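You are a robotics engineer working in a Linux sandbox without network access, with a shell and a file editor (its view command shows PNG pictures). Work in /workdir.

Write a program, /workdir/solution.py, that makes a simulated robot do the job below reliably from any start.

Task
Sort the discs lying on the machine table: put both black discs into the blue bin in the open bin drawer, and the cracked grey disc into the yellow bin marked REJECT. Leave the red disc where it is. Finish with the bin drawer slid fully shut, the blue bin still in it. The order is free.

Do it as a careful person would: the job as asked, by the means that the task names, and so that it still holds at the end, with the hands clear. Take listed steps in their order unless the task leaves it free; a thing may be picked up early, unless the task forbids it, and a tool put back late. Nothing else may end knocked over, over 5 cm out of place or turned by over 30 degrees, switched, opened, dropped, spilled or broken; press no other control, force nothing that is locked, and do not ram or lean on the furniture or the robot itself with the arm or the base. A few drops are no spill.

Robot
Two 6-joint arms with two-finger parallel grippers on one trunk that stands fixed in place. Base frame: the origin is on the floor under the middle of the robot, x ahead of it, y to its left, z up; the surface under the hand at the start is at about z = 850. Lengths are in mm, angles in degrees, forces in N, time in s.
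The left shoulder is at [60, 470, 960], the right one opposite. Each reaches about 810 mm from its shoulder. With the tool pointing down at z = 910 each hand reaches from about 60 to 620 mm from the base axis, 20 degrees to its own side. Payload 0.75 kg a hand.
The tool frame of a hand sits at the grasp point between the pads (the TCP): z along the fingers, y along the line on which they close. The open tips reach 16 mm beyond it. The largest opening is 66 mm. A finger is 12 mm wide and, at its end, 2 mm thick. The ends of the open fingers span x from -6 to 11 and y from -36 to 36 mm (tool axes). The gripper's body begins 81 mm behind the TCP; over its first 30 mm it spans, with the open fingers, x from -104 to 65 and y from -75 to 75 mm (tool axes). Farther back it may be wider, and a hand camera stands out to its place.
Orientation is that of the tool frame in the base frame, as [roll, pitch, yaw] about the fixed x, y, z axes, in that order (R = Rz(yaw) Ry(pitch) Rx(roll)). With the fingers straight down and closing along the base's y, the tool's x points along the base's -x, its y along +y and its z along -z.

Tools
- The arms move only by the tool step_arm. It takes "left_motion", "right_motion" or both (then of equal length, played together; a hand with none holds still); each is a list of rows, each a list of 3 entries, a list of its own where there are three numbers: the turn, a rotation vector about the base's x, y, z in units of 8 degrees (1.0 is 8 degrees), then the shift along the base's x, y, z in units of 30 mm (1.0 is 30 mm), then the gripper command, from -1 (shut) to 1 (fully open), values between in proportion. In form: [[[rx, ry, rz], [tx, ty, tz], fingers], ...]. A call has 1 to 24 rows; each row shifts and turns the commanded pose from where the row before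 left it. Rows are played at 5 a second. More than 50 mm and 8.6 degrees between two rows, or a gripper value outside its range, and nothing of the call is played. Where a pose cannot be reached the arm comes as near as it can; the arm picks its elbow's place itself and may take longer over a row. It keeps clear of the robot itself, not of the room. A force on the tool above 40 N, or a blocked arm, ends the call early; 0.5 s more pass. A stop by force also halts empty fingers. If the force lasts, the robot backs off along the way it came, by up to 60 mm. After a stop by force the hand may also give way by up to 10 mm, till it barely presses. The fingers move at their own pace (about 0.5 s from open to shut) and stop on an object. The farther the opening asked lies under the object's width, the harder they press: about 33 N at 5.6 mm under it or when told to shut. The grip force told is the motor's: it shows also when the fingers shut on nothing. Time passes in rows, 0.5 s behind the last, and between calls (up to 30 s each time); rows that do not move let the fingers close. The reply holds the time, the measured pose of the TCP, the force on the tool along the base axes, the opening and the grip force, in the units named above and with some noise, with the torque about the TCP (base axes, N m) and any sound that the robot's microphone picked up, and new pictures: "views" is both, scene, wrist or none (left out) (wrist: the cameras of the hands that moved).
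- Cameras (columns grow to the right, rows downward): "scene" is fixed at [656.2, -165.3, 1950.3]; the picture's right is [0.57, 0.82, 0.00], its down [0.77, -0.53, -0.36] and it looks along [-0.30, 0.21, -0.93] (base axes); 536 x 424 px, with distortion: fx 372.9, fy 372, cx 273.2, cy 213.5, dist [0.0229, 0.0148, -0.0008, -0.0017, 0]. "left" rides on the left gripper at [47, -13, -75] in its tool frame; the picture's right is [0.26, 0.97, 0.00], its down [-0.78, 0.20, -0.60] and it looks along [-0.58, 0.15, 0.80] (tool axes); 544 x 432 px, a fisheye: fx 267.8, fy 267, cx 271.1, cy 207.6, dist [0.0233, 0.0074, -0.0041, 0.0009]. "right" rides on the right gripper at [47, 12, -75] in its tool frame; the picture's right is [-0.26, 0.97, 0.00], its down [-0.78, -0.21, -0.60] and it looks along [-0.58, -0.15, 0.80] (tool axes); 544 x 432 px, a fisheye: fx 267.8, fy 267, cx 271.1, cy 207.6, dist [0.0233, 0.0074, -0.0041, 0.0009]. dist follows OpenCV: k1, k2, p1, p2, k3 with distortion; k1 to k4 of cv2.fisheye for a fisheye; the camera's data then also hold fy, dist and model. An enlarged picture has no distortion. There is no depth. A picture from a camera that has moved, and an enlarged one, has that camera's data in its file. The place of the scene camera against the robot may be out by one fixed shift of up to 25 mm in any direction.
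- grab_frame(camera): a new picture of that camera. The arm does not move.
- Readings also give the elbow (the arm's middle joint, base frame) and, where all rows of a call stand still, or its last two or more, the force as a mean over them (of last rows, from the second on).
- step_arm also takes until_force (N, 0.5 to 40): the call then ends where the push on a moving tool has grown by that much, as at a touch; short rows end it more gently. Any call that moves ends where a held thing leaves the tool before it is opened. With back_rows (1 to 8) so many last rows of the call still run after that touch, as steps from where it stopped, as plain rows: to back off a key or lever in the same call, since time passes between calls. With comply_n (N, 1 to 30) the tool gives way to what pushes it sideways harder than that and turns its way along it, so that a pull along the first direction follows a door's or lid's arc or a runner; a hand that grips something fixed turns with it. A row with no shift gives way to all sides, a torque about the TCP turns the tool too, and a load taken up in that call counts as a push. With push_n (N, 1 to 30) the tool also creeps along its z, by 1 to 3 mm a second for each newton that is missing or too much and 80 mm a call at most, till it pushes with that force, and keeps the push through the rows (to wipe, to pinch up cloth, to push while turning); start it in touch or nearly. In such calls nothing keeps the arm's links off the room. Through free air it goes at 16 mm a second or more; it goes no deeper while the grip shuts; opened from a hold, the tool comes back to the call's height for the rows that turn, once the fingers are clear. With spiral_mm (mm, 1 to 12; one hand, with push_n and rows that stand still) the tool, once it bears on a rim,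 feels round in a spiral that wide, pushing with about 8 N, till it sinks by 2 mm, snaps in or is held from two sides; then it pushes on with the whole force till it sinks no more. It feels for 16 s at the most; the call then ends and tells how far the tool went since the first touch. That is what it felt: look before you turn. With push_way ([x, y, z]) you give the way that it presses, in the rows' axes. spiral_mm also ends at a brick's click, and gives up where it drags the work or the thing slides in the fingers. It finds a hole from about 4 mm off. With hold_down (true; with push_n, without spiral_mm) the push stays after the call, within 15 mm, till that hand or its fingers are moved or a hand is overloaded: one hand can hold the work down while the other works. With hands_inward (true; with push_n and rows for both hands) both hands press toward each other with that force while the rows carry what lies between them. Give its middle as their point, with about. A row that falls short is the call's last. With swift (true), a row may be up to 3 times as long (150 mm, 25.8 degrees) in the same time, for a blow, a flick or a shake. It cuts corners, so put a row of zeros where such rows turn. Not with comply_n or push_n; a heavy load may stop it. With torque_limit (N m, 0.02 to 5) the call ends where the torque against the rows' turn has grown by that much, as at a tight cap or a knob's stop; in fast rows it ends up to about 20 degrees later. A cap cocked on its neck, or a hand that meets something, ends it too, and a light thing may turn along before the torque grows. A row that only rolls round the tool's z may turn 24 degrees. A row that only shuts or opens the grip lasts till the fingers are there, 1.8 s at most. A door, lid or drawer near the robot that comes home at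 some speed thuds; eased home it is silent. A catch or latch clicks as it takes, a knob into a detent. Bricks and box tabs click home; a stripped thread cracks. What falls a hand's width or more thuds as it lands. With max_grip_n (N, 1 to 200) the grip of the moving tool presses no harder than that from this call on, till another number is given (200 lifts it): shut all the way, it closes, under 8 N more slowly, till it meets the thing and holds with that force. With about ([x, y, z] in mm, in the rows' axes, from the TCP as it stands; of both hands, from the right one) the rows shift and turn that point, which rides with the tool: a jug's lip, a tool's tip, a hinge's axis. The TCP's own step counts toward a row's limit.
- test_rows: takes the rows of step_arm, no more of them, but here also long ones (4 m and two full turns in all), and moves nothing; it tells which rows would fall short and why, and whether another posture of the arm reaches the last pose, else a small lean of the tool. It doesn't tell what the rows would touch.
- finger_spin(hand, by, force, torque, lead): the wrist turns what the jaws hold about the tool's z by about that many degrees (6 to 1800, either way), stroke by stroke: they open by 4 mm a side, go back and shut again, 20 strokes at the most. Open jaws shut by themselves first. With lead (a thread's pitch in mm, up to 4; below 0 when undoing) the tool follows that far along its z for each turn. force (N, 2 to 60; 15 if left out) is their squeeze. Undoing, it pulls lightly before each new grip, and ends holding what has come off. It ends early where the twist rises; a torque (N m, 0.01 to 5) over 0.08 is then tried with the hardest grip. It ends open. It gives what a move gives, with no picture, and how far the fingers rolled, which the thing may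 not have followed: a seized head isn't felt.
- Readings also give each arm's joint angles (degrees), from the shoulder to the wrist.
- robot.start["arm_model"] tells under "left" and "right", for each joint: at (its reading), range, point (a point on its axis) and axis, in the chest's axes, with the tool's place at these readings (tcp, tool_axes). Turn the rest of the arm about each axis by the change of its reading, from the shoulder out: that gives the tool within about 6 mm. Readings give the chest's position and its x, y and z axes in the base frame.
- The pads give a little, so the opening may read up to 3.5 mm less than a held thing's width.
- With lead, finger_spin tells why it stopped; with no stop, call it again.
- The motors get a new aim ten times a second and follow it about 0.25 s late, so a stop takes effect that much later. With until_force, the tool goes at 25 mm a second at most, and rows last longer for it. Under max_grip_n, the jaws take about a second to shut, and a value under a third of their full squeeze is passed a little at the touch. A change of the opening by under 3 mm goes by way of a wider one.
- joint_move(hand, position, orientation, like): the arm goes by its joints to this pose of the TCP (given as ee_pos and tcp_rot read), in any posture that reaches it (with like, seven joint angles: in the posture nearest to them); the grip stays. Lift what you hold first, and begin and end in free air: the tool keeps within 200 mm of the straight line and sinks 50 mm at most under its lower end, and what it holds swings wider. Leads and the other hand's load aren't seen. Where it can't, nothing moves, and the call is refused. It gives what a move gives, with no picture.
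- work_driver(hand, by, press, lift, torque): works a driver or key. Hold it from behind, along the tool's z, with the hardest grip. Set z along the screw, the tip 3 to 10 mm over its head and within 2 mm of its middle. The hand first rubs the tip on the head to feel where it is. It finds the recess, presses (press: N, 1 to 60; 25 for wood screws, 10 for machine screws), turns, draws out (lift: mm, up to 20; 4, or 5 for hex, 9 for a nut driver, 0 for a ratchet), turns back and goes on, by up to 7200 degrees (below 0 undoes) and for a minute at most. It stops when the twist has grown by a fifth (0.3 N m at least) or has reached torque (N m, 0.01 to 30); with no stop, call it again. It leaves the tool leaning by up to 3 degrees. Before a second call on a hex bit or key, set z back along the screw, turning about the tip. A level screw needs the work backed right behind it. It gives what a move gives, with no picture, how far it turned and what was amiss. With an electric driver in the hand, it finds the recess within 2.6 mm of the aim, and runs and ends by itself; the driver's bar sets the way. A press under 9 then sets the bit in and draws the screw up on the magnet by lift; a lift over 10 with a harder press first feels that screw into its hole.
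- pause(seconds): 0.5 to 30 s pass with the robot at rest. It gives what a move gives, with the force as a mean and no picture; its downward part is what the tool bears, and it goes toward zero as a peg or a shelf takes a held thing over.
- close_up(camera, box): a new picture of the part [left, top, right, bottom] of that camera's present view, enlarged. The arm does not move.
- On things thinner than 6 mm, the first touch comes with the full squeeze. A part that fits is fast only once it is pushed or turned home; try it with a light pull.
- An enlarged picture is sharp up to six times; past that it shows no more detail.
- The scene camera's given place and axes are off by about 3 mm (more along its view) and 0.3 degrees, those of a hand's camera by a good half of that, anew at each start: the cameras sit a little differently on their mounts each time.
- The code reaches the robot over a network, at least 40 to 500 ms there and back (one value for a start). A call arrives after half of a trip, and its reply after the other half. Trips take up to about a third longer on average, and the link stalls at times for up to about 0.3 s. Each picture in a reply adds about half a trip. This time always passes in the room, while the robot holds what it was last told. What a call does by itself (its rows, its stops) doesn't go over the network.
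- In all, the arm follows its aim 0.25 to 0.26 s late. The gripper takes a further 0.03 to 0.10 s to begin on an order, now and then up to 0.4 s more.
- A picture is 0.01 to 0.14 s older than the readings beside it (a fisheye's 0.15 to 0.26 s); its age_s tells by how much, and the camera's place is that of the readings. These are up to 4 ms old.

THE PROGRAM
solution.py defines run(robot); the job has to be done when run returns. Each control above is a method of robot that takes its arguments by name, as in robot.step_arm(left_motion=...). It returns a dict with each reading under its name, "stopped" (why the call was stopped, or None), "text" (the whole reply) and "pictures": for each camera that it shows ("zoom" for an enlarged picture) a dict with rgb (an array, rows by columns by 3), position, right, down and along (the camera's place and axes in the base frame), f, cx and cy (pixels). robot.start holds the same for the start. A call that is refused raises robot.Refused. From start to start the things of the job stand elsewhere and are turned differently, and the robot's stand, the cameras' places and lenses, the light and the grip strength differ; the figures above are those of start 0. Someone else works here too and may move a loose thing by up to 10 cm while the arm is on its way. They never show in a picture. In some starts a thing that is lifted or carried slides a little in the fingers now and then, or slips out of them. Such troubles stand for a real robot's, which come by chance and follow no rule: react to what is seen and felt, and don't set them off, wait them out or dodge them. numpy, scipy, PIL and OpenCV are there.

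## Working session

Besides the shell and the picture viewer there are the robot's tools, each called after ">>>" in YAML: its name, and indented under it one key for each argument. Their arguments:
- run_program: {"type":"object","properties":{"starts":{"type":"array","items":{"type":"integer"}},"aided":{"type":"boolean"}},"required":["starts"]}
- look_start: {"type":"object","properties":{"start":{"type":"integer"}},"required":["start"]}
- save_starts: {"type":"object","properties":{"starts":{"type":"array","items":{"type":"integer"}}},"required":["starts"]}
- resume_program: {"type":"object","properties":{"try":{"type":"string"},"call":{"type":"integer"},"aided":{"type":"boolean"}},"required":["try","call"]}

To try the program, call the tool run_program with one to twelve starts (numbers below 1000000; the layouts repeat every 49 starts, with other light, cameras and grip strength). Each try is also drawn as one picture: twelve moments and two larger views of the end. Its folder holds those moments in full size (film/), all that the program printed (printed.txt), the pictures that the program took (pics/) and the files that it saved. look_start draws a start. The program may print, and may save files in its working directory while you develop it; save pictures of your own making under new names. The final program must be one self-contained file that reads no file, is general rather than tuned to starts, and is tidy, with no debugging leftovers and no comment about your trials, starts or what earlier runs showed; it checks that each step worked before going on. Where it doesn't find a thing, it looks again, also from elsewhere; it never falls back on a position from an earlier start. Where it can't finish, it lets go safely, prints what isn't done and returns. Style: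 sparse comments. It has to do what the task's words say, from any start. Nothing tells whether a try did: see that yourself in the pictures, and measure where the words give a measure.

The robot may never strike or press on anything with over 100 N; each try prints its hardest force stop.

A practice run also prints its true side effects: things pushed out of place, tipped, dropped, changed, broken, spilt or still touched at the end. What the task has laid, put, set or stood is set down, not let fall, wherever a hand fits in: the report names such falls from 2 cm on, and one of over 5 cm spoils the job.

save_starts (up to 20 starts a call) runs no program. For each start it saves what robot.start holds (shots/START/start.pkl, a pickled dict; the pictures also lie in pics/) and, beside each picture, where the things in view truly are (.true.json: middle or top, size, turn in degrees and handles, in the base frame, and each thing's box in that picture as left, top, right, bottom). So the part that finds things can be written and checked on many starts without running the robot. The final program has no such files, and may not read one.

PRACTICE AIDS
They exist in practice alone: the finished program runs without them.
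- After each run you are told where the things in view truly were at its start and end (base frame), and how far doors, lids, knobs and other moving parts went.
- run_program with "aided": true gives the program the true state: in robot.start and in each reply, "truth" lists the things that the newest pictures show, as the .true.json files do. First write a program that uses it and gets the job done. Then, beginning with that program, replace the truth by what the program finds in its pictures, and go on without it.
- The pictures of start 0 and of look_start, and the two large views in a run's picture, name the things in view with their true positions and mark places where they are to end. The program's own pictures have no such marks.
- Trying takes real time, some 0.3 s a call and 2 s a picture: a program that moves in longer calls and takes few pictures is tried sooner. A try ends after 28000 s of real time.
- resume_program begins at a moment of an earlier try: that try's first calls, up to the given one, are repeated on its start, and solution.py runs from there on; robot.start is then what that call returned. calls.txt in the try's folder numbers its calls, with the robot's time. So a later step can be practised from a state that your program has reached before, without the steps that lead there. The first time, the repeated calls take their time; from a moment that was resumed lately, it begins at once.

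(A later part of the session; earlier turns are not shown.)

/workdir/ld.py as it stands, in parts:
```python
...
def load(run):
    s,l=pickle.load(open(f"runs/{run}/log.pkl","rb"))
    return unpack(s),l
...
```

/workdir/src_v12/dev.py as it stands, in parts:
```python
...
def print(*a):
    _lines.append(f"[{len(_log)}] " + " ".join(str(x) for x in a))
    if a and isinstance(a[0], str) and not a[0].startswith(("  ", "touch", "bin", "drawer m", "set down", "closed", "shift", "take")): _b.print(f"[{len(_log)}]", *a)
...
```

```bash
cd /workdir; grep -v "moved\|spot" runs/023_start33/dev.txt | cut -c1-260 | sed -n 1,400p | awk -F'[][]' '$2>=125' | head -190
```

```text
[125]   settle [ 0.1 -0.2  2.8] [ 2.6 -2.4  3.1] [720. 397. 950.]
[127]   settle [-0.9  0.2 -3.9] [ 3.4 -2.5  7. ] [725. 383. 934.]
[128]   settle [ 1.2 -0.4 -1.6] [ 2.2 -2.1  8.6] [725. 383. 934.]
[129]   settle [ 1.3 -1.8  4.4] [ 1.  -0.3  4.2] [727. 383. 918.]
[130]   settle [-0.6 -0.6 -9.7] [ 1.5  0.2 13.8] [727. 383. 918.]
[131]   settle [-0.9  0.5 -4.7] [ 2.2 -0.4 18.5] [727. 383. 918.]
[132]   settle [0.  0.8 3.4] [ 2.1 -1.1 15. ] [727. 383. 918.]
[133]   settle [-0.6  1.1 -7.8] [ 2.6 -2.2 22.7] [727. 383. 901.]
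[134]   settle [ 0.2  0.7 -2.5] [ 2.4 -2.9 25.2] [727. 383. 901.]
[153] touch miss [ 1.1 -0.9 -4.5] tilt [ 0.1 -0.3 -0.1] foot [396.1 246.8 846.5] lag [ 1.4  0.  -6.4]
[154] closed 38.9
[155]   route 19 [395.87 247.96 850.9 ] [641.75 548.02 884.  ]
[157]   carry [395.33 246.53 870.7 ] [ 5.97 -3.19 16.59]
[159]   carry [438.64 376.   885.49] [3.18 0.54 8.83]
[161]   carry [536.45 485.8  885.91] [7.52 1.33 4.33]
[163]   carry [643.12 547.28 883.2 ] [6.07 2.11 5.09]
[164]   settle [ 2.7  0.4 -0.1] [3.3 1.7 5.1] [642. 548. 884.]
[165]   stepped True [ -1.51   5.88 -23.18] 52.606427637446245 [-0.86 -0.21  0.21] [ 1.79 -1.82 13.91]
[166]   lower 20 [-1.  -4.5  6.6] [ 0.5 -0.  -0.1] [ 2.8 -0.6 21.8]
[167]   lower 0 [ -1.8   6.  -12.9] [-1.1 -0.1 -0. ] [3.5 0.5 7.6]
[168]   lower 0 [-1.5  2.4 -2.5] [-0.1 -0.2  0.3] [2.6 1.9 4.2]
[174]   covered 1220
[182]   survey [543. 248. 886.] {'blue': Bin([693.1 376.7 862. ] -179.5 m0.98), 'yellow': Bin([ 475.7 -241.8  850. ] -84.9 m0.98)} [red([406. 361. 855.] 0.94 s0.82), black([499. 116. 855.] 0.90 s0.26)]
[182]   choices [(28, 'left', 'black', array([499., 116.]), array([ 0.,  0., -1.]), 64.0, True)]
[182] take left black [499. 116.] direct
[186] bin blue Bin([701.4 385.9 861.2] -180.7 m0.87) was Bin([693.1 376.7 862. ] -179.5 m0.98)
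[186] set down 33.06419924997326 [-30.     0.    29.45] [ 0.45 -0.06 -0.89] [ 0.03  1.   -0.05]
[186]   way [[67.0, -158.0, 23.0], [61.0, -148.0, 23.0], [53.0, -135.0, 38.0], [46.0, -121.0, 54.0], [38.0, -108.0, 69.0], [35.0, -103.0, 73.0], [32.0, -98.0, 75.0], [30.0, -94.0, 79.0], [26.0, -87.0, 80.0], [19.0, -75.0, 92.0], [16.0, -70.0, 92.0], [13.0, -65
[189]   settle [ 3.2  1.2 -1.8] [ 1.4 -1.9  4.2] [636. 545. 884.]
[191]   settle [-1.2  0.5 -2.6] [ 2.6 -2.4  6.9] [642. 535. 884.]
[192]   settle [-2.4 -1.5 -2.5] [ 4.9 -1.   9.4] [650. 521. 900.]
[193]   settle [1.4 0.2 5.2] [ 3.6 -1.3  4.2] [657. 508. 915.]
[194]   settle [ 1.4 -0.3  3.1] [ 2.3 -1.1  1.1] [657. 508. 915.]
[195]   settle [ 1.7 -0.3  1.1] [ 0.6 -0.7  0.1] [657. 508. 915.]
[196]   settle [-3.   0.3 -4.1] [ 3.6 -1.   4.1] [665. 495. 930.]
[197]   settle [0.5 0.4 0.5] [ 3.  -1.3  3.6] [665. 495. 930.]
[199]   settle [-0.   0.6 -0.6] [ 2.9 -2.   4.2] [668. 489. 935.]
[200]   settle [-0.1 -0.4 -0.5] [ 3.  -1.6  4.7] [671. 484. 936.]
[201]   settle [-0.4  0.3 -1.5] [ 3.4 -1.9  6.2] [673. 481. 940.]
[202]   settle [ 0.2 -0.3  1.1] [ 3.2 -1.7  5.1] [676. 474. 941.]
[204]   settle [-0.1 -0.1 -0.2] [ 3.2 -1.6  5.4] [683. 461. 953.]
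[205]   settle [-0.4  0.  -0.3] [ 3.7 -1.6  5.7] [686. 456. 953.]
[206]   settle [0.5 0.3 0.5] [ 3.  -1.9  5.2] [689. 451. 959.]
[207]   settle [ 0.4 -0.4 -0.3] [ 2.6 -1.5  5.5] [699. 433. 959.]
[209]   settle [0.4 0.1 0.1] [ 2.2 -1.6  5.5] [710. 414. 959.]
[210]   settle [-0.6  0.6 -0.4] [ 2.8 -2.2  5.9] [712. 411. 955.]
[211]   settle [ 0.3 -0.6 -0.5] [ 2.3 -1.6  6.3] [715. 406. 955.]
[212]   settle [ 0.5 -0.6  0.3] [ 1.7 -1.1  6. ] [718. 400. 951.]
[214]   settle [-0.7  0.3 -0.8] [ 2.3 -1.3  6.8] [725. 386. 935.]
[215]   settle [ 0.6 -1.2 -9.1] [ 1.6 -0.2 15.8] [725. 386. 919.]
[216]   settle [-0.7  0.1 -6.4] [ 2.2 -0.2 22.2] [725. 386. 919.]
[217]   settle [-0.2 -0.3 -1.8] [ 2.3  0.1 23.9] [725. 386. 919.]
[218]   settle [-0.9  0.1 -7.7] [ 3.  -0.  31.6] [725. 386. 903.]
[219]   settle [-1.5 -0.1 -1.8] [ 4.4  0.1 33.3] [725. 386. 903.]
[238] touch miss [ 0.2  0.6 -6.5] tilt [ 0.1 -0.1 -0.4] foot [504.  116.2 844.9] lag [ 1.8 -1.2 -5.8]
[239] closed 39.0
[240]   route 19 [504.37 116.86 851.3 ] [636.35 545.11 884.  ]
[241]   carry [502.96 117.84 865.  ] [ 2.56 -1.96  3.33]
[243]   carry [438.44 304.78 871.59] [ 2.99 -0.07  9.36]
[245]   carry [508.52 457.44 889.62] [7.25 3.29 1.17]
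[247]   carry [639.04 545.06 881.61] [4.5  3.34 3.53]
[248]   settle [ 3.2  1.  -2.9] [1.3 2.2 6.4] [636. 545. 884.]
[249]   settle [ -1.8   2.8 -10.1] [ 2.8 -0.6 16.3] [636. 545. 884.]
[250]   settle [-1.6  0.8 -8.4] [ 4.3 -1.4 24.7] [636. 545. 884.]
[251]   settle [-0.5 -0.5  0.5] [ 4.7 -1.1 24.2] [636. 545. 884.]
[252] STOP stopped in row 11 (left hand): the held thing left the tool; the commanded pose is now the measured one
[253] Looking again: the disc slipped out of the fingers
[262]   survey [543. 248. 886.] {'blue': Bin([693.1 376.6 862. ] -179.5 m0.98), 'yellow': Bin([ 475.7 -241.8  850. ] -84.9 m0.98)} [red([406. 361. 855.] 0.94 s0.82)]
[296]   choices []
[302]   survey [543. 248. 886.] {'blue': Bin([693.1 376.7 862. ] -179.5 m0.98), 'yellow': Bin([ 475.7 -241.8  850. ] -84.9 m0.98)} [red([406. 361. 855.] 0.94 s0.82)]
[336]   choices []
[342]   survey [543. 248. 886.] {'blue': Bin([693.1 376.6 862. ] -179.5 m0.98), 'yellow': Bin([ 475.7 -241.8  850. ] -84.8 m0.98)} [red([406. 361. 855.] 0.94 s0.82)]
[346]   push [-190.1   -0.2   -0.2] [  4.7  -1.9 -17.3] True
[347]   push [-166.9   -0.7   -0.8] [  5.4  -1.2 -16.6] True
[348]   push [-144.1   -0.4   -0.9] [  6.6  -0.9 -15.7] True
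[349]   push [-119.8    0.1   -0.7] [  6.2  -1.  -15.1] True
[350]   push [-96.2   0.9  -0.9] [  6.6  -1.9 -14.2] True
[351]   push [-72.2   1.4  -0.9] [  6.5  -3.3 -13.3] True
[352]   push [-46.5   0.5  -1.2] [  4.8  -3.8 -12.1] True
[353]   push [-23.7   0.1  -1. ] [  6.   -3.9 -11.2] True
[354]   push [-14.2  -0.5  -0.4] [  4.2  -3.4 -10.7] True
[355]   push [-11.7  -0.6  -0. ] [  3.7  -2.8 -10.7] True
[356]   push [-10.8  -0.4   0.3] [  4.8  -2.4 -11. ] True
[357]   push [-8.3 -0.5  0.1] [  4.3  -2.  -11.1] True
[358]   push [-6.7 -0.3  0.1] [  4.6  -1.7 -11.2] True
[359]   push [-4.9 -0.4  0.3] [  4.9  -1.3 -11.5] True
[360]   push [-2.5 -0.2  0.2] [  4.5  -1.2 -11.7] True
[361]   push [ 0.2 -0.2 -0. ] [  3.8  -1.  -11.7] True
[362]   push [ 1.9 -0.3  0.1] [  4.   -0.7 -11.9] True
[363]   push [5.5 0.  2.3] [  2.5  -0.7 -14.1] True
[364]   push [ 6.9  0.8 -2. ] [  3.1  -1.5 -12.1] True
[365]   push [ 8.2  0.7 -1.7] [  3.7  -2.2 -10.5] True
[366]   push [ 8.4  0.6 -1.8] [ 5.4 -2.9 -8.9] True
[367]   push [ 8.6  0.6 -2. ] [ 7.  -3.4 -7. ] True
[377]   survey [711. 248. 886.] {'blue': Bin([861.3 376.8 862. ] -179.8 m0.97), 'yellow': Bin([ 475.7 -241.8  850. ] -84.8 m0.98)} [red([406. 361. 855.] 0.94 s0.82), black([718. 600. 855.] 0.87 s0.29)]
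[377] Not done: 1 black disc(s) not seen in the blue bin
```

View /workdir/runs/023_start33/film.png

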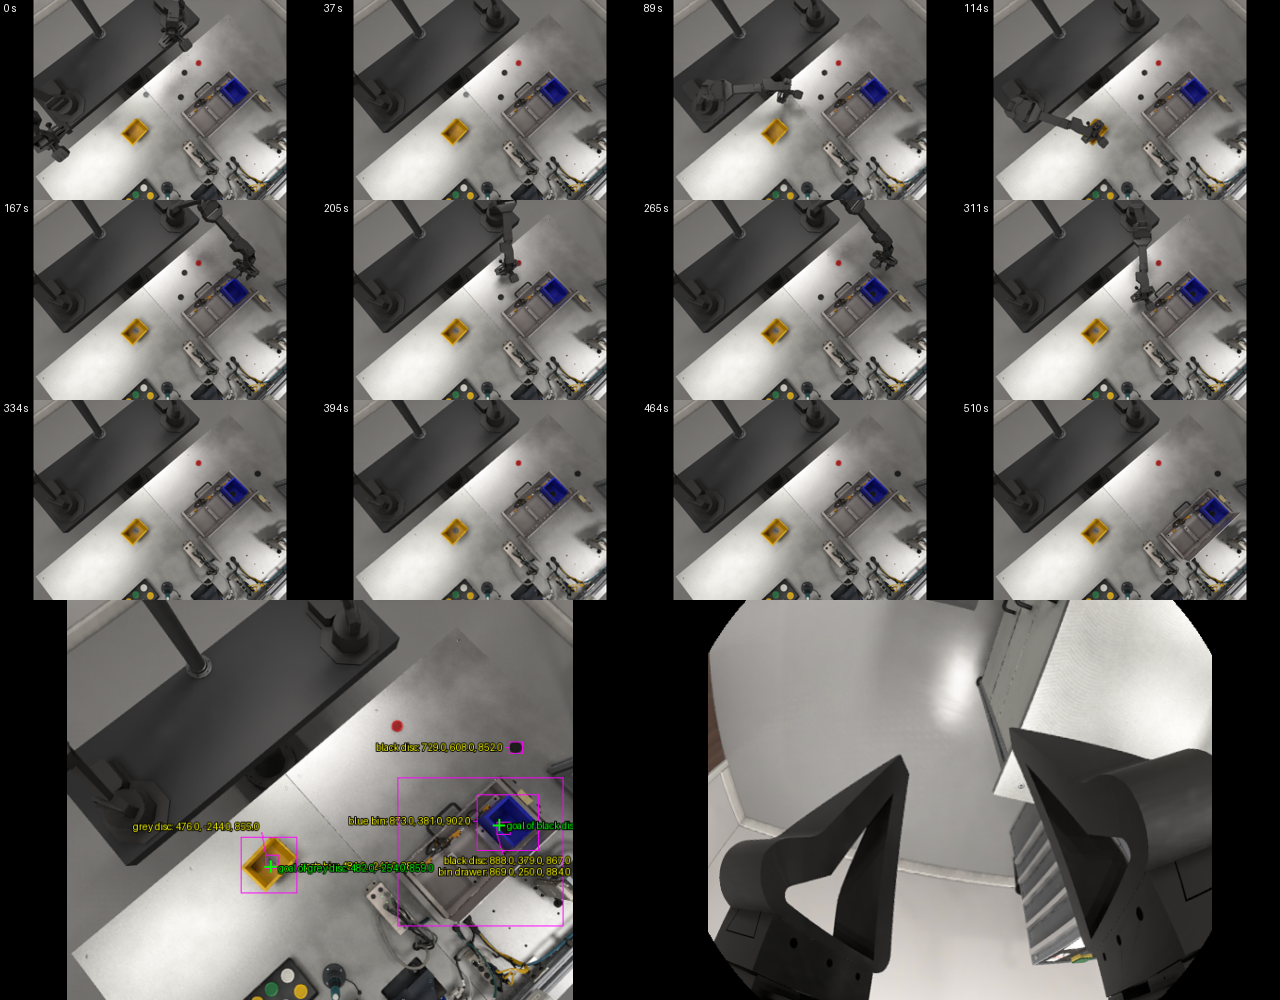

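```bash
cd /workdir; cat sh.py; cat ld.py; python3 - <<'E'
import pickle,numpy as np
np.set_printoptions(precision=1,suppress=True,linewidth=200)
st,log=pickle.load(open("runs/023_start33/log.pkl","rb"))
for i in list(range(186,220))+list(range(244,254)):
    n,k,r=log[i-1]
    if n!="step_arm": continue
    print(i,len(k["left_motion"]),np.array(r["left_ee_pos"]),np.array(r["left_tcp_rot"]),np.array(r["left_ft_force"]),r["left_gripper_width"],np.array(r["left_joint angles"]))
print(log[251][2]["text"])
print(np.array([x[1] for x in log[251][1]["left_motion"]])*30)
E
```

```text
import sys
from ld import *
s,l=load(sys.argv[1])
for rg in sys.argv[2:]:
    a,b=map(int,rg.split("-"))
    for i in range(a-1,b):
        n,k,r=l[i]
        if n!="step_arm": print(i+1,n,k.get("camera")); continue
        side="left" if "left_motion" in k else "right"
        M=k[side+"_motion"]; m=np.array([x[1] for x in M]).sum(0)*30
        print(i+1,r["clock"],side[0],len(M),m.round(1),r[side+"_ee_pos"],r[side+"_tcp_rot"],r[side+"_ft_force"],r[side+"_gripper_width"],r[side+"_finger_force"],(r["stopped"] or "")[:20],[ (q,r[q]) for q in r if "sound" in q or "hear" in q])
    print()
import pickle, cv2, numpy as np
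def unpack(r):
    r=dict(r); r["pictures"]={c:{**p,"rgb":cv2.imdecode(p["rgb"],1)} for c,p in r["pictures"].items()}
    return r
def load(run):
    s,l=pickle.load(open(f"runs/{run}/log.pkl","rb"))
    return unpack(s),l
def views(run, want=None, upto=None):
    """yield (call number, arm, view) for hand pictures, replaying the calibration"""
    import sol_dev as S
    s,l=load(run)
    class R: start=s
    arms={k:S.Arm(R,k) for k in ("left","right")}
    for a in arms.values(): a.look(s)
    for i,(n,k,r) in enumerate(l[:upto]):
        if n=="step_arm":
            for a in arms.values(): a.read(r)
        if n=="grab_frame" and k["camera"] in arms:
            a=arms[k["camera"]]; a.holding=35<a.width<42
            if want is None or i+1 in want or len(a.edges)<4:
                v=a.look(unpack(r))
                if want is None or i+1 in want: yield i+1,a,v
187 7 [577.5 553.6 981.9] [154.7   6.8  89.2] [19.5  4.9  1.1] 44.5 [ -13.8   18.6    0.    83.8   14.9   55.2 -109.2]
188 6 [624.6 546.7 895.9] [154.    6.2  89.9] [-17.5  -2.9   0.2] 44.5 [ -11.4   31.5    0.    80.1   14.9   44.7 -108.5]
189 1 [632.3 547.3 896.4] [151.5   5.4  90.2] [7.9 1.9 3.6] 44.5 [ -11.1   31.6    0.    80.5   15.    41.4 -108.6]
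191 2 [633.8 536.1 895.9] [151.6   5.4  90.1] [2.6 1.2 1.9] 44.5 [  -9.8   31.6    0.    80.6   14.1   41.2 -106.7]
192 3 [640.2 520.8 911.4] [152.1   5.8  89.7] [-16.1  -1.   -3.6] 44.5 [  -8.1   31.6    0.    77.3   12.8   44.8 -104. ]
193 3 [651.3 509.1 934.4] [151.6   5.7  89.6] [-20.5  -2.3  -1.9] 44.5 [  -6.6   31.9    0.    72.4   11.1   48.5 -100.8]
194 1 [651.4 508.6 932.3] [151.9   5.7  89.6] [-10.5  -0.5   0.7] 44.5 [  -6.5   32.2    0.    72.2   11.    48.6 -100.8]
195 1 [651.7 508.5 930.3] [151.7   5.6  89.6] [3.7 2.5 6.1] 44.5 [  -6.5   32.2    0.    72.6   11.    48.  -100.8]
196 2 [654.5 495.7 940.5] [152.    5.7  89.7] [-21.   -1.1  -3.3] 44.5 [ -5.   32.2   0.   70.5   9.8  50.1 -98.4]
197 1 [658.1 495.8 945.1] [152.2   5.7  89.5] [-20.7  -2.7  -3.5] 44.5 [ -5.   32.9   0.   68.4   9.6  51.7 -98.2]
199 1 [660.5 490.9 948.3] [152.2   6.   89.4] [-22.7  -0.3  -3.4] 44.5 [ -4.5  33.2   0.   67.2   9.7  52.5 -97.7]
200 1 [663.3 484.6 949.5] [152.    5.9  89.3] [-22.5  -0.8  -2.7] 44.5 [ -3.8  33.6   0.   66.4   9.1  52.7 -96.8]
201 1 [664.9 481.8 952.5] [151.9   5.9  89.4] [-23.7  -0.5  -4. ] 44.5 [ -3.5  33.7   0.   65.6   8.8  53.2 -96.2]
202 1 [669.5 474.3 956.4] [152.3   5.9  88.9] [-23.2  -0.1  -3.6] 44.5 [ -2.7  34.9   0.   62.8   8.4  55.2 -95.5]
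204 2 [676.  462.2 967.4] [152.    5.8  88.9] [-24.    0.4  -5.2] 44.5 [ -1.3  35.8   0.   59.1   7.3  57.4 -93.4]
205 1 [678.6 457.1 967.3] [152.    5.8  88.9] [-24.7   0.   -4.8] 44.5 [ -0.7  36.5   0.   57.9   6.9  57.8 -92.6]
206 1 [682.6 452.1 973.3] [152.7   6.1  89.5] [-26.5   1.3  -5.7] 44.5 [ -0.2  37.9   0.   54.    6.5  60.9 -91. ]
207 2 [692.6 433.1 972.7] [152.2   5.8  88.6] [-27.7   0.8  -6.4] 44.5 [  1.8  40.6   0.   49.4   5.5  62.1 -89.5]
209 2 [702.9 415.3 973.4] [152.3   6.   88.6] [-30.    3.1  -7. ] 44.5 [  3.5  44.2   0.   42.8   4.7  65.1 -87.3]
210 1 [703.9 412.3 968.9] [152.5   6.1  88.6] [-21.1   1.9  -2.6] 44.5 [  3.8  44.9   0.   42.3   4.7  65.1 -87.1]
211 1 [707.8 405.9 968.7] [152.7   6.1  88.4] [-30.4   2.4  -5.3] 44.5 [  4.4  46.7   0.   38.9   4.5  66.8 -86.5]
212 1 [710.9 400.7 965.7] [152.6   5.9  88.2] [-31.6   3.2  -6.7] 44.5 [  4.9  48.    0.   37.1   4.1  67.2 -86.1]
214 3 [717.2 387.6 948.6] [152.9   5.9  88.5] [-21.4   2.7  -1.2] 44.5 [  6.2  51.1   0.   34.3   3.3  67.  -84.5]
215 2 [718.8 386.1 924.1] [152.9   6.2  88.8] [21.2 -2.3  4.2] 44.5 [  6.3  51.4   0.   38.6   3.5  62.5 -84.3]
216 1 [717.6 387.3 926.8] [153.2   5.9  88.8] [-17.4   2.2  -6.7] 44.5 [  6.3  51.3   0.   38.1   3.2  63.4 -84.3]
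217 1 [718.  387.  931.4] [153.    6.   88.7] [-8.   0.7 -5.2] 44.5 [  6.3  51.3   0.   37.4   3.3  64.  -84.3]
218 2 [717.4 387.4 909.3] [153.    5.9  88.7] [36.2 -3.9  0.3] 44.5 [  6.3  51.1   0.   42.    3.4  59.6 -84.6]
219 1 [716.8 387.2 915.2] [153.    5.9  88.6] [-2.9  0.7 -7.6] 44.5 [  6.3  50.9   0.   41.1   3.4  60.6 -84.7]
244 7 [503.3 459.5 904.6] [163.8  15.7 109.1] [-12.9  -0.7   0.4] 38.6 [ -3.1  11.2   0.  109.6  15.5  40.1 -82.1]
246 5 [631.9 546.  895.9] [152.    5.5  90.4] [-18.   -3.7  -0.6] 38.6 [ -10.9   31.7    0.    80.3   14.6   42.  -107.8]
248 1 [632.4 547.2 895.4] [151.8   5.6  89.7] [8.8 1.5 3.5] 38.6 [ -11.2   31.9    0.    80.    15.3   42.1 -109.2]
249 1 [627.6 548.8 888.3] [152.7   5.2  90.2] [17.   4.4 -0.3] 38.6 [ -11.2   31.9    0.    81.2   14.5   41.6 -108.5]
250 1 [627.7 546.9 889.9] [152.5   5.7  90.4] [ 9.2  1.6 -6.5] 38.6 [ -11.2   31.8    0.    81.2   15.    41.7 -108.5]
251 1 [628.7 545.7 898.8] [151.7   5.7  90. ] [ 7.1  3.  -5.9] 38.6 [ -11.1   30.9    0.    81.2   15.3   41.8 -108.8]
252 20 [668.3 475.1 951.1] [152.9   5.8  89.5] [19.7  1.1  3. ] 0.1 [ -2.6  35.1   0.   63.2   8.   55.1 -94.8]
253 2 [667.7 475.6 946.6] [152.8   6.   89.6] [ 8.2 -0.3 -3.3] 45.2 [ -2.8  35.1   0.   64.2   8.4  54.1 -95.1]
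clock: 325.0
left_ee_pos: [668.3, 475.1, 951.1]
left_tcp_rot: [152.9, 5.8, 89.5]
left_ft_force: [19.7, 1.1, 3.0]
left_moment: [0.05, 0.34, -0.01]
left_gripper_width: 0.1
left_finger_force: 25.6
left_joint angles: [-2.6, 35.1, 0.0, 63.2, 8.0, 55.1, -94.8]
left_elbow: [281.1, 477.8, 1170.0]
right_ee_pos: [186.0, -685.5, 1106.8]
right_tcp_rot: [177.8, -1.7, 120.4]
right_ft_force: [-0.3, -0.7, -0.3]
right_moment: [0.01, -0.03, -0.01]
right_gripper_width: 45.2
right_finger_force: 0.0
right_joint angles: [-61.5, -19.0, 0.0, 100.7, 2.2, 100.1, -1.5]
right_elbow: [42.7, -432.9, 1263.8]
left joints allow a turn about the tool's z of: [80.0, -270.0]
chest position: [0.2, -0.1, 960.0]
chest axes: [[1.0, 0.0, 0.0], [0.0, 1.0, 0.0], [0.0, 0.0, 1.0]]
stopped in row 11 (left hand): the held thing left the tool; the commanded pose is now the measured one
[[ -2.9  -0.5 -20.5]
 [  7.1 -11.    3. ]
 [  9.8 -12.   17.8]
 [  3.1 -13.1   6. ]
 [  9.9 -14.   18.9]
 [  2.9  -5.9   4.9]
 [  3.   -4.8   1.7]
 [  2.4  -3.8   5.5]
 [  3.7  -6.8   0.2]
 [  6.9 -12.1  12.5]
 [  3.4  -5.3   0.3]
 [  2.3  -5.5   4.6]
 [  9.9 -17.9   0.6]
 [  9.8 -18.4   0.2]
 [  2.5  -4.1  -3.6]
 [  2.5  -4.7   0.3]
 [  2.3  -4.7  -4.1]
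 [  8.1 -14.2 -15.2]
 [  0.3   1.4   1. ]
 [  2.1  -0.   -6.8]]
```

```bash
cd /workdir; for s in 0 46 6; do echo == $s; grep "way\|settle\|stepped\|lower\|STOP\|Look\|bin \|set down\|take" runs/023_start$s/dev.txt | cut -c1-200 | head -62; done
```

```text
== 0
[26] take right grey [322.  59.] direct
[30] bin yellow Bin([ 359.4 -146.8  846. ] 84.8 m0.96) was Bin([ 356.2 -136.8  850. ] 84.8 m0.97)
[30] set down 5.166737836692291 [0.   0.   6.71] [ 0.09  0.05 -0.99] [-0.99  0.09 -0.09]
[30]   way [[-124.0, -19.0, 38.0], [-114.0, -17.0, 38.0], [-98.0, -14.0, 54.0], [-83.0, -11.0, 54.0], [-67.0, -9.0, 55.0], [-51.0, -6.0, 56.0], [-29.0, -2.0, 56.0], [-14.0, 1.0, 40.0], [-2.0, 3.0, 40.
[33]   settle [-1.4 -1.4 -2.3] [ 3.6 -0.  -0.3] [ 367. -272.  884.]
[35]   settle [-0.8 -3.1 -2.1] [4.3 3.1 1.8] [ 366. -262.  884.]
[36]   settle [ 0.8  0.3 -2. ] [3.3 2.9 3.8] [ 365. -246.  900.]
[37]   settle [-0.1  0.5  1.6] [3.5 2.3 2.2] [ 363. -230.  900.]
[38]   settle [ 1.1 -0.4 -0.2] [2.4 2.7 2.4] [ 362. -214.  901.]
[40]   settle [ 0.2  0.1 -0.1] [2.2 2.6 2.6] [ 361. -198.  902.]
[41]   settle [0.3 0.1 0.7] [1.8 2.6 1.9] [ 359. -176.  902.]
[42]   settle [-1.5 -2.1 -0.6] [3.2 4.6 2.5] [ 357. -160.  886.]
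[43]   settle [-0.1  0.6 -0. ] [3.3 4.1 2.5] [ 356. -148.  886.]
[79]   settle [ 1.9 -1.2  0.4] [2.3 3.8 0.7] [ 367. -272.  884.]
[80]   stepped True [  1.42  -1.17 -31.53] 37.87745077178306 [ 0.13  0.34 -0.24] [4.53 4.97 4.63]
[81]   lower 20 [ 0.1  1.7 -2.1] [ 0.1  0.2 -0.3] [4.6 3.3 2.4]
[82]   lower 9 [-2.1  3.9 -3.7] [-0.9 -0.4 -0.1] [ 2.7  0.1 -1.6]
[83]   lower 0 [-0.4  1.3  0. ] [-0.1  0.2 -0.2] [ 2.2 -1.1 -1.7]
[97] take left black [332. 162.] direct
[101] bin blue Bin([662.8 337.6 862. ] -0.6 m0.88) was Bin([664.6 340.1 862. ] -0.6 m0.98)
[101] set down 9.402230725775754 [ 9.   -0.   10.67] [ 0.25 -0.06 -0.97] [ 0.02  1.   -0.05]
[101]   way [[-215.0, 2.0, 22.0], [-203.0, 2.0, 23.0], [-190.0, 2.0, 36.0], [-177.0, 2.0, 48.0], [-165.0, 2.0, 61.0], [-149.0, 2.0, 65.0], [-133.0, 2.0, 69.0], [-117.0, 2.0, 73.0], [-99.0, 2.0, 73.0],
[104]   settle [ 0.4  0.9 -0.9] [ 1.6 -1.  -5.7] [448. 341. 884.]
[106]   settle [-3.8  0.5 -5.1] [ 5.3 -1.5 -0.6] [460. 341. 885.]
[107]   settle [ 0.  -0.2 -1.4] [ 5.2 -1.2  0.8] [460. 341. 885.]
[108]   settle [-0.2 -0.8  0.8] [ 5.5 -0.5  0. ] [473. 341. 898.]
[109]   settle [ 0.5  0.  -0.1] [ 5.  -0.6  0.2] [486. 341. 910.]
[110]   settle [ 0.4 -0.6 -0.8] [4.5 0.1 1. ] [498. 341. 923.]
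[112]   settle [-0.1 -0.   0.6] [4.5 0.1 0.3] [514. 341. 927.]
[113]   settle [ 0.   0.2 -0.7] [ 4.5 -0.1  1. ] [530. 341. 931.]
[114]   settle [0.6 0.1 0.2] [ 4.  -0.2  0.8] [546. 340. 935.]
[115]   settle [-0.9 -0.5 -0.5] [4.8 0.2 1.4] [564. 340. 935.]
[117]   settle [ 0.1  0.6 -0.3] [ 4.7 -0.4  1.7] [582. 340. 935.]
[118]   settle [-2.3 -0.5 -0.4] [7.  0.1 2.1] [596. 340. 923.]
[119]   settle [ 2.2 -0.8 -1.1] [5.  0.8 3.2] [615. 340. 923.]
[120]   settle [ 0.6  0.7 -0.3] [4.4 0.2 3.6] [634. 339. 923.]
[122]   settle [ 0.6 -0.   0.5] [3.8 0.2 3.1] [644. 339. 913.]
[123]   settle [ 0.2 -0.  -0.1] [3.6 0.2 3.1] [654. 339. 903.]
[124]   settle [ 0.1 -0.1 -0.2] [3.5 0.3 3.3] [664. 339. 902.]
[156]   settle [0.5 1.8 0.4] [ 3.2 -2.   7.6] [448. 341. 884.]
[157]   stepped True [  0.39  -0.9  -29.64] 39.055623415942364 [-0.13 -0.06  0.72] [ 4.25 -0.09  4.23]
[158]   lower 20 [ 0.3  0.7 -0.7] [ 0.1 -0.1  0.3] [ 3.7 -0.4  3.4]
[159]   lower 9 [ 0.1  2.8 -5.4] [-0.6 -0.3 -0. ] [ 2.5 -0.9 -2.5]
[160]   lower 0 [ 0.9 -1.9  3.2] [ 0.3 -0.  -0.2] [ 3.4 -1.6  1.1]
[174] take left black [497.  58.] direct
[178] bin blue Bin([657.3 337.7 863.5] -0.6 m0.98) was Bin([659.  340.9 862. ] -0.4 m0.98)
[178] set down 10.71382377948817 [ 3.   4.  14.2] [ 0.2  -0.04 -0.98] [ 0.02  1.   -0.04]
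[178]   way [[-212.0, 5.0, 20.0], [-200.0, 5.0, 21.0], [-187.0, 5.0, 34.0], [-174.0, 5.0, 47.0], [-160.0, 5.0, 61.0], [-154.0, 5.0, 62.0], [-146.0, 5.0, 67.0], [-126.0, 5.0, 71.0], [-110.0, 5.0, 71.0]
[181]   settle [-1.8 -0.3 -1.2] [ 3.   2.1 -7.6] [445. 345. 884.]
[183]   settle [-3.5  1.3 -4.8] [ 6.4  0.9 -2.8] [457. 345. 884.]
[184]   settle [ 1.   1.  -0.1] [ 5.4 -0.  -2.7] [457. 345. 884.]
[185]   settle [-0.1 -0.5  0.2] [ 5.5  0.4 -2.9] [470. 345. 898.]
[186]   settle [-0.  -0.9  0.1] [ 5.6  1.3 -3. ] [484. 345. 911.]
[187]   settle [-0.2  0.2 -0.7] [ 5.8  1.1 -2.3] [497. 345. 924.]
[189]   settle [-0.6 -0.2  0.4] [ 6.4  1.3 -2.7] [503. 345. 925.]
[190]   settle [ 0.5  0.9 -0.7] [ 6.   0.4 -2. ] [511. 344. 930.]
[191]   settle [-0.1 -0.7 -0.9] [ 6.   1.2 -1.2] [531. 344. 934.]
[192]   settle [ 0.4 -0.1 -0.1] [ 5.6  1.3 -1.1] [548. 344. 934.]
[194]   settle [ 0.   1.1 -0.2] [ 5.6  0.2 -0.9] [564. 344. 934.]
[195]   settle [-0.3 -1.7 -0.9] [6.  1.8 0.1] [581. 344. 934.]
[196]   settle [-0.   0.4 -0.7] [6.  1.5 0.8] [593. 344. 923.]
[197]   settle [ 0.5  0.9 -0.7] [5.5 0.5 1.5] [611. 343. 923.]
== 46
[26] take right grey [355.  41.] direct
[30] bin yellow Bin([ 452.1 -197.2  849. ] 6.4 m1.00) was Bin([ 452.1 -193.9  850. ] 5.8 m0.97)
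[30] set down 4.377523291753823 [ 0.   -4.    5.31] [ 0.05  0.01 -1.  ] [ 0.11 -0.99 -0.01]
[30]   way [[-128.0, 18.0, 35.0], [-116.0, 16.0, 35.0], [-107.0, 14.0, 44.0], [-98.0, 13.0, 53.0], [-86.0, 11.0, 55.0], [-75.0, 9.0, 57.0], [-52.0, 5.0, 56.0], [-29.0, 1.0, 56.0], [-14.0, -2.0, 40.0],
[33]   settle [ 1.1 -1.7 -0.9] [ 0.3  1.8 -3.6] [ 323. -194.  884.]
[35]   settle [-4.3 -1.3 -3.4] [ 4.5  3.  -0.3] [ 335. -194.  884.]
[36]   settle [ 1.3  0.5 -1. ] [3.3 2.6 0.8] [ 335. -194.  884.]
[37]   settle [-0.1  0.2 -0.7] [3.4 2.3 1.5] [ 344. -195.  893.]
[38]   settle [-1.4 -0.5  0.1] [4.7 2.8 1.3] [ 353. -195.  902.]
[39]   settle [-0.   2.   0.9] [4.6 0.8 0.5] [ 365. -196.  904.]
[41]   settle [ 0.1 -0.7 -0.3] [4.6 1.5 0.7] [ 377. -197.  906.]
[42]   settle [-0.2 -0.4  0.1] [4.9 1.9 0.6] [ 400. -198.  905.]
[43]   settle [-0.   1.4 -1. ] [4.9 0.6 1.6] [ 423. -200.  905.]
[44]   settle [-0.7 -0.8 -0.1] [5.5 1.2 1.6] [ 439. -201.  889.]
[46]   settle [-0.9 -0.7  0.3] [6.4 2.  1.3] [ 451. -202.  889.]
[79]   settle [0.5 0.1 3. ] [2.4 1.2 8.1] [ 323. -194.  884.]
[80]   settle [ 1.2 -0.9  2.9] [1.4 2.3 5.2] [ 323. -194.  884.]
[81]   settle [ 0.6 -1.3  2.9] [0.8 3.7 2.3] [ 323. -194.  884.]
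[82]   settle [-1.5 -0.2  2.4] [ 2.5  3.8 -0.1] [ 323. -194.  884.]
[83]   stepped True [ -1.46  -1.5  -33.78] 39.125790410693185 [ 0.26  0.04 -0.16] [5.13 0.32 2.2 ]
[84]   lower 20 [-0.7 -4.2 -4.2] [ 0.3 -0.2  0.1] [ 1.3 -0.7 -2.2]
[85]   lower 9 [ 1.5 -0.  -0.1] [-0.  -0.1  0.2] [ 1.1  0.8 -2.4]
[86]   lower 0 [ 0.3 -1.3 -1.5] [ 0.1 -0.2  0.1] [-0.2  1.  -3.9]
[100] take left black [312. 436.] direct
[104] bin blue Bin([662.7 334.4 860.2] -0.4 m0.99) was Bin([663.4 334.4 862. ] 0.7 m0.94)
[104] set down 9.402499934337518 [ 9.   -0.   10.69] [ 0.25 -0.06 -0.97] [ 0.01  1.   -0.06]
[104]   way [[-213.0, 2.0, 24.0], [-201.0, 2.0, 25.0], [-188.0, 2.0, 37.0], [-175.0, 2.0, 50.0], [-163.0, 2.0, 63.0], [-147.0, 2.0, 67.0], [-131.0, 2.0, 71.0], [-115.0, 2.0, 75.0], [-97.0, 2.0, 75.0],
[107]   settle [-0.2  0.3 -0.8] [ 2.   1.4 -3. ] [450. 338. 884.]
[109]   settle [-3.4  1.4 -4.3] [5.4 0.  1.3] [462. 337. 885.]
[110]   settle [-0.6 -0.1 -0.7] [6.  0.1 2.1] [462. 337. 885.]
[111]   settle [-0.6  0.6  0.6] [ 6.6 -0.5  1.5] [475. 337. 898.]
[112]   settle [ 0.6 -0.3 -0.4] [ 6.1 -0.1  1.9] [487. 337. 910.]
[113]   settle [-0.   1.  -0.7] [ 6.1 -1.1  2.7] [500. 337. 923.]
[115]   settle [-0.6 -0.5  0.6] [ 6.7 -0.6  2. ] [516. 337. 927.]
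[116]   settle [ 0.1 -1.  -1.7] [6.5 0.4 3.7] [532. 337. 931.]
[117]   settle [-0.1  0.3  0.7] [6.6 0.1 3.1] [548. 337. 935.]
[118]   settle [ 0.5 -0.3 -0.7] [6.1 0.4 3.8] [566. 337. 935.]
[120]   settle [-0.  -0.2 -0.2] [6.2 0.6 4. ] [584. 337. 935.]
[121]   settle [ 0.1 -0.4  0.4] [6.1 1.  3.6] [598. 337. 921.]
[122]   settle [ 0.2  0.2 -1.3] [5.9 0.9 4.9] [616. 336. 921.]
[123]   settle [ 0.1 -0.6  0.3] [5.8 1.5 4.6] [634. 336. 921.]
[125]   settle [ 1.   0.7 -0.7] [4.8 0.8 5.4] [644. 336. 911.]
[126]   settle [-2.3  0.3 -0.2] [7.1 0.5 5.6] [654. 336. 901.]
[127]   settle [ 0.2 -0.4 -0.2] [6.9 0.9 5.8] [664. 336. 900.]
[143] STOP stopped in row 1 (left hand): the force on the tool passed its limit at 43 N (the readings are from after the stop); the commanded pose is now the mea
[155]   settle [ 1.3 -0.6  0.2] [ 2.4 -3.1  3.2] [450. 338. 884.]
[156]   stepped True [ -0.09   5.26 -26.51] 37.63375586982124 [-0.53 -0.01 -0.29] [0.95 1.22 8.18]
[157]   lower 20 [ 0.5  4.2 -3. ] [-0.3 -0.  -0.3] [-2.3  0.5  4.3]
[158]   lower 9 [ 1.2  0.7 -2.3] [-0.2  0.   0.1] [-2.3 -0.8  2. ]
[159]   lower 0 [ 1.6 -0.9 -0.4] [0.2 0.1 0.1] [-1.3 -2.4  1.9]
[173] take left black [446.  57.] direct
[177] bin blue Bin([656.2 335.  861. ] 0.2 m0.99) was Bin([657.  334.3 862. ] 0.9 m0.97)
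[177] set down 10.393106568194286 [ 3.  -0.  14.2] [ 0.2  -0.05 -0.98] [ 0.    1.   -0.05]
[177]   way [[-208.0, 1.0, 23.0], [-196.0, 1.0, 23.0], [-183.0, 1.0, 37.0], [-170.0, 1.0, 50.0], [-156.0, 1.0, 63.0], [-140.0, 1.0, 67.0], [-124.0, 1.0, 70.0], [-108.0, 1.0, 73.0], [-90.0, 1.0, 73.0],
[180]   settle [ 0.6  2.4 -1.8] [-3.1 -0.3 -2. ] [448. 335. 884.]
[182]   settle [-4.9  0.2 -4.7] [ 1.7 -0.5  2.7] [460. 336. 884.]
[183]   settle [ 0.4 -0.6 -0.2] [1.3 0.2 2.9] [460. 336. 884.]
[184]   settle [ 0.6  0.4 -0.8] [ 0.7 -0.2  3.7] [473. 336. 898.]
[185]   settle [-0.6 -0.6 -0.2] [1.3 0.4 3.9] [487. 336. 911.]
[186]   settle [ 0.5 -0.  -0.7] [0.8 0.4 4.6] [500. 336. 924.]
[188]   settle [ 0.1 -0.2 -0.8] [0.7 0.6 5.4] [516. 336. 928.]
[189]   settle [0.7 0.3 1. ] [0.  0.4 4.5] [532. 336. 931.]
== 6
[26] take right grey [ 359. -407.] direct
[30] bin yellow Bin([ 494.7 -430.8  852.2] 179.0 m1.00) was Bin([ 493.2 -432.6  850. ] 178.8 m0.98)
[30] set down 5.812681260238046 [-3.  4.  4.] [ 0.  0. -1.] [-0.02 -1.    0.  ]
[30]   way [[-3.0, 146.0, 32.0], [-3.0, 134.0, 32.0], [-3.0, 120.0, 46.0], [-3.0, 107.0, 60.0], [-3.0, 94.0, 73.0], [-3.0, 80.0, 86.0], [-3.0, 58.0, 86.0], [-3.0, 36.0, 86.0], [-3.0, 14.0, 86.0], [-3.
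[33]   settle [-2.  -1.  -4.7] [ 2.6  1.7 -1.3] [ 495. -577.  884.]
[34]   settle [-1.6 -0.2 -5.1] [4.  1.9 3.8] [ 495. -577.  884.]
[35]   settle [-1.5  0.3 -5. ] [5.3 1.7 8.8] [ 495. -577.  884.]
[36]   settle [-2.   0.1 -4.5] [ 7.1  1.6 13.3] [ 495. -577.  884.]
[38]   settle [ 1.3 -0.9 -1.6] [ 5.8  2.6 15. ] [ 495. -565.  885.]
[39]   settle [ 0.6 -1.   0.3] [ 5.2  3.5 14.7] [ 495. -551.  898.]
[40]   settle [0.4 0.8 0.2] [ 4.8  2.6 14.6] [ 496. -538.  912.]
[41]   settle [ 0.4 -0.5  0.3] [ 4.3  3.2 14.3] [ 496. -524.  925.]
[43]   settle [ 0.6 -0.5 -0.6] [ 3.7  3.7 15. ] [ 496. -511.  939.]
[44]   settle [1.8 0.2 3.2] [ 2.1  3.5 11.8] [ 497. -489.  939.]
[45]   settle [0.5 1.  2.2] [1.7 2.6 9.7] [ 497. -489.  939.]
[46]   settle [ 0.2 -1.1  2.3] [1.6 3.7 7.4] [ 497. -467.  939.]
[47]   settle [-1.6 -0.3  2.6] [3.3 3.9 4.9] [ 497. -445.  939.]
[49]   settle [ 2.1  0.1 11.8] [ 1.6  3.8 -6.9] [ 498. -435.  929.]
[50]   settle [ 0.9  1.1 -0.2] [ 0.7  2.7 -6.6] [ 498. -435.  929.]
[51]   settle [-0.6  0.6 -0.9] [ 1.3  2.2 -5.7] [ 498. -435.  910.]
[52]   settle [-0.9  0.8 -0.3] [ 2.2  1.4 -5.4] [ 498. -435.  892.]
[76] STOP stopped in row 1 (right hand): the force on the tool passed its limit at 40 N (the readings are from after the stop); the commanded pose is now the me
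[86]   settle [ 2.  -0.8 -2.2] [-0.5  2.6  4.6] [ 495. -577.  884.]
[87]   stepped True [  0.6   -3.44 -32.85] 36.851972583948395 [ 0.89  0.15 -0.03] [-0.96  2.   -2.25]
[88]   lower 20 [ 0.6 -1.3 -0.7] [-0.   0.2  0.3] [-2.2  2.5 -2.9]
[89]   lower 9 [ 0.4 -0.1 -0.2] [0.3 0.1 0.2] [-2.2  2.8 -3. ]
[90]   lower 0 [-0.6  0.6  0.2] [-0.  -0.2 -0.2] [-1.6  2.3 -2.8]
[103] take left black [465.  10.] direct
[107] bin blue Bin([664.3 333.8 863.5] -0.3 m0.95) was Bin([663.5 331.3 862. ] 0.4 m0.95)
[107] set down 11.139354646700717 [ 6.   -0.   10.47] [ 0.25 -0.06 -0.97] [ 0.01  1.   -0.06]
[107]   way [[-220.0, -37.0, 20.0], [-209.0, -35.0, 22.0], [-196.0, -33.0, 34.0], [-184.0, -30.0, 47.0], [-171.0, -28.0, 60.0], [-161.0, -26.0, 64.0], [-157.0, -26.0, 64.0], [-153.0, -25.0, 68.0], [-1
[110]   settle [ 0.5  1.2 -1.3] [ 2.2 -3.5 -6.9] [444. 298. 884.]
[112]   settle [-2.4  0.4 -3.9] [ 4.5 -3.8 -3. ] [456. 300. 885.]
[113]   settle [-0.1  1.2 -1.4] [ 4.6 -5.  -1.6] [456. 300. 885.]
[114]   settle [-0.1 -1.   0.5] [ 4.8 -3.9 -2.1] [468. 302. 898.]
[115]   settle [ 0.5 -0.4 -0.1] [ 4.3 -3.6 -2. ] [481. 304. 910.]
[116]   settle [-0.4  0.2 -0.6] [ 4.7 -3.9 -1.4] [493. 306. 923.]
[118]   settle [-0.5 -0.8  0.6] [ 5.1 -3.  -2. ] [503. 308. 928.]
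[119]   settle [ 0.1  0.8 -0.4] [ 4.9 -3.8 -1.5] [507. 309. 928.]
[120]   settle [ 0.8 -0.7  0.1] [ 4.2 -3.1 -1.6] [511. 309. 931.]
[121]   settle [ 0.1  0.1 -0. ] [ 4.2 -3.2 -1.6] [519. 311. 931.]
[123]   settle [ 1.3  0.3 -0.9] [ 2.8 -3.6 -0.7] [523. 312. 934.]
[124]   settle [-0.8 -0.4 -0.4] [ 3.5 -3.3 -0.3] [530. 313. 935.]
[125]   settle [0.3 0.6 0.8] [ 3.2 -3.8 -1.2] [553. 317. 935.]
[126]   settle [-0.3 -0.9 -0.3] [ 3.5 -2.9 -0.8] [576. 321. 935.]
[128]   settle [-1.5 -0.3 -0.3] [ 4.9 -2.5 -0.6] [588. 323. 924.]
[129]   settle [0.8 0.5 0.2] [ 4.1 -3.1 -0.8] [603. 325. 924.]
[130]   settle [ 1.2 -0.4  0.2] [ 2.9 -2.7 -1. ] [619. 328. 924.]
[131]   settle [-0.6 -0.9 -0.6] [ 3.4 -1.9 -0.3] [635. 331. 924.]
[133]   settle [-0.3  0.5 -0.5] [ 3.7 -2.3  0.2] [645. 332. 915.]
[134]   settle [-0.   0.1 -1. ] [ 3.7 -2.4  1.1] [655. 334. 905.]
[135]   settle [ 0.3  0.4 -0.4] [ 3.4 -2.8  1.5] [663. 335. 904.]
[165]   settle [-0.1  0.5  2.1] [ 2.6 -3.5  4.2] [444. 298. 884.]
[166]   stepped True [ -0.36   1.01 -31.08] 40.76429734418025 [-0.16 -0.47 -0.33] [ 2.61 -2.59  0.72]
[167]   lower 20 [ 1.6 -0.1 -0.1] [ 0.2 -0.  -0.3] [ 2.7 -4.2  0.8]
[168]   lower 9 [ 1.   1.5 -2.6] [-0.3 -0.  -0.1] [ 1.9 -5.3 -2. ]
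[169]   lower 0 [-0.   1.  -0.7] [-0.5 -0.1 -0.1] [ 1.2 -5.4 -2.9]
[183] take left black [449. -57.] direct
[187] bin blue Bin([659.2 334.6 863.5] -0.3 m0.99) was Bin([656.7 332.1 862. ] 0.4 m0.97)
[187] set down 12.20267227932577 [ 3.  -4.  16.5] [ 0.22 -0.14 -0.97] [ 0.02  0.99 -0.14]
[187]   way [[-218.0, -1.0, 20.0], [-206.0, -1.0, 21.0], [-191.0, -1.0, 36.0], [-176.0, -1.0, 51.0], [-160.0, -1.0, 65.0], [-156.0, -1.0, 66.0], [-152.0, -1.0, 70.0], [-148.0, -1.0, 70.0], [-144.0, -1
[190]   settle [-0.6  0.6 -0.4] [ 0.5 -4.7 -8.4] [441. 335. 884.]
```

```bash
cd /workdir; ls runs/023_start0; for r in runs/021_start3[5-9] runs/021_start4* runs/022* runs/023*; do echo $r $(grep -h "^\[[0-9]*\] bin blue" $r/dev.txt 2>/dev/null| sed 's/was.*//' | cut -c1-50 | tr '\n' ' '); done; grep "moved blue" runs/023_start0/dev.txt | tr '\n' ' '
```

```text
calls.txt
dev.txt
film
film.png
log.pkl
pics
printed.txt
solution.py
runs/021_start35
runs/021_start36
runs/021_start37
runs/021_start38
runs/021_start39
runs/021_start40
runs/021_start41
runs/021_start42
runs/021_start43
runs/021_start44
runs/021_start45
runs/021_start46
runs/022_start36 [85] bin blue Bin([659.1 341.1 866. ] 0.0 m0.98) [145] bin blue Bin([659.1 340.3 865.2] -0.4 m0.97)
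runs/022_start37 [89] bin blue Bin([653. 335.1 860.2] -179.8 m0.86 [146] bin blue Bin([649.6 335.5 860.5] -181.2 m0.8
runs/022_start38 [150] bin blue Bin([712.5 333.1 863.5] 0.2 m0.99) [206] bin blue Bin([711.4 332.6 862.8] -0.9 m0.99)
runs/022_start46 [60] bin blue Bin([662.7 334.8 861. ] -0.1 m0.98) [116] bin blue Bin([658.9 333.9 860.5] -1.0 m0.99)
runs/023_start0 [101] bin blue Bin([662.8 337.6 862. ] -0.6 m0.88) [178] bin blue Bin([657.3 337.7 863.5] -0.6 m0.98)
runs/023_start15 [193] bin blue Bin([709.5 341.4 863.5] -0.2 m0.93) [272] bin blue Bin([704.2 343.1 864.5] 0.9 m0.98)
runs/023_start33 [102] bin blue Bin([703.4 383.4 860.2] 177.4 m0.89 [186] bin blue Bin([701.4 385.9 861.2] -180.7 m0.8
runs/023_start36 [97] bin blue Bin([659.4 340.5 866. ] -0.1 m0.98) [173] bin blue Bin([659.5 341.2 867.8] -0.1 m0.98)
runs/023_start46 [104] bin blue Bin([662.7 334.4 860.2] -0.4 m0.99) [177] bin blue Bin([656.2 335. 861. ] 0.2 m0.99)
runs/023_start6 [107] bin blue Bin([664.3 333.8 863.5] -0.3 m0.95) [187] bin blue Bin([659.2 334.6 863.5] -0.3 m0.99)
[34]   moved blue 0.0 [39]   moved blue 0.0 [48]   moved blue 0.0 [70]   moved blue 0.0 [74]   moved blue 0.0 [76]   moved blue 0.0 [78]   moved blue 0.0 [105]   moved blue 0.0 [111]   moved blue 0.0 [116]   moved blue 0.0 [121]   moved blue 0.0 [129]   moved blue 0.0 [147]   moved blue 0.0 [151]   moved blue 0.0 [153]   moved blue 0.0 [155]   moved blue 0.0 [182]   moved blue 0.0 [188]   moved blue 0.0 [193]   moved blue 0.0 [198]   moved blue 0.0 [207]   moved blue 0.0 [226]   moved blue 0.0 [230]   moved blue 0.0 [232]   moved blue 0.0 [234]   moved blue 0.0 
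```

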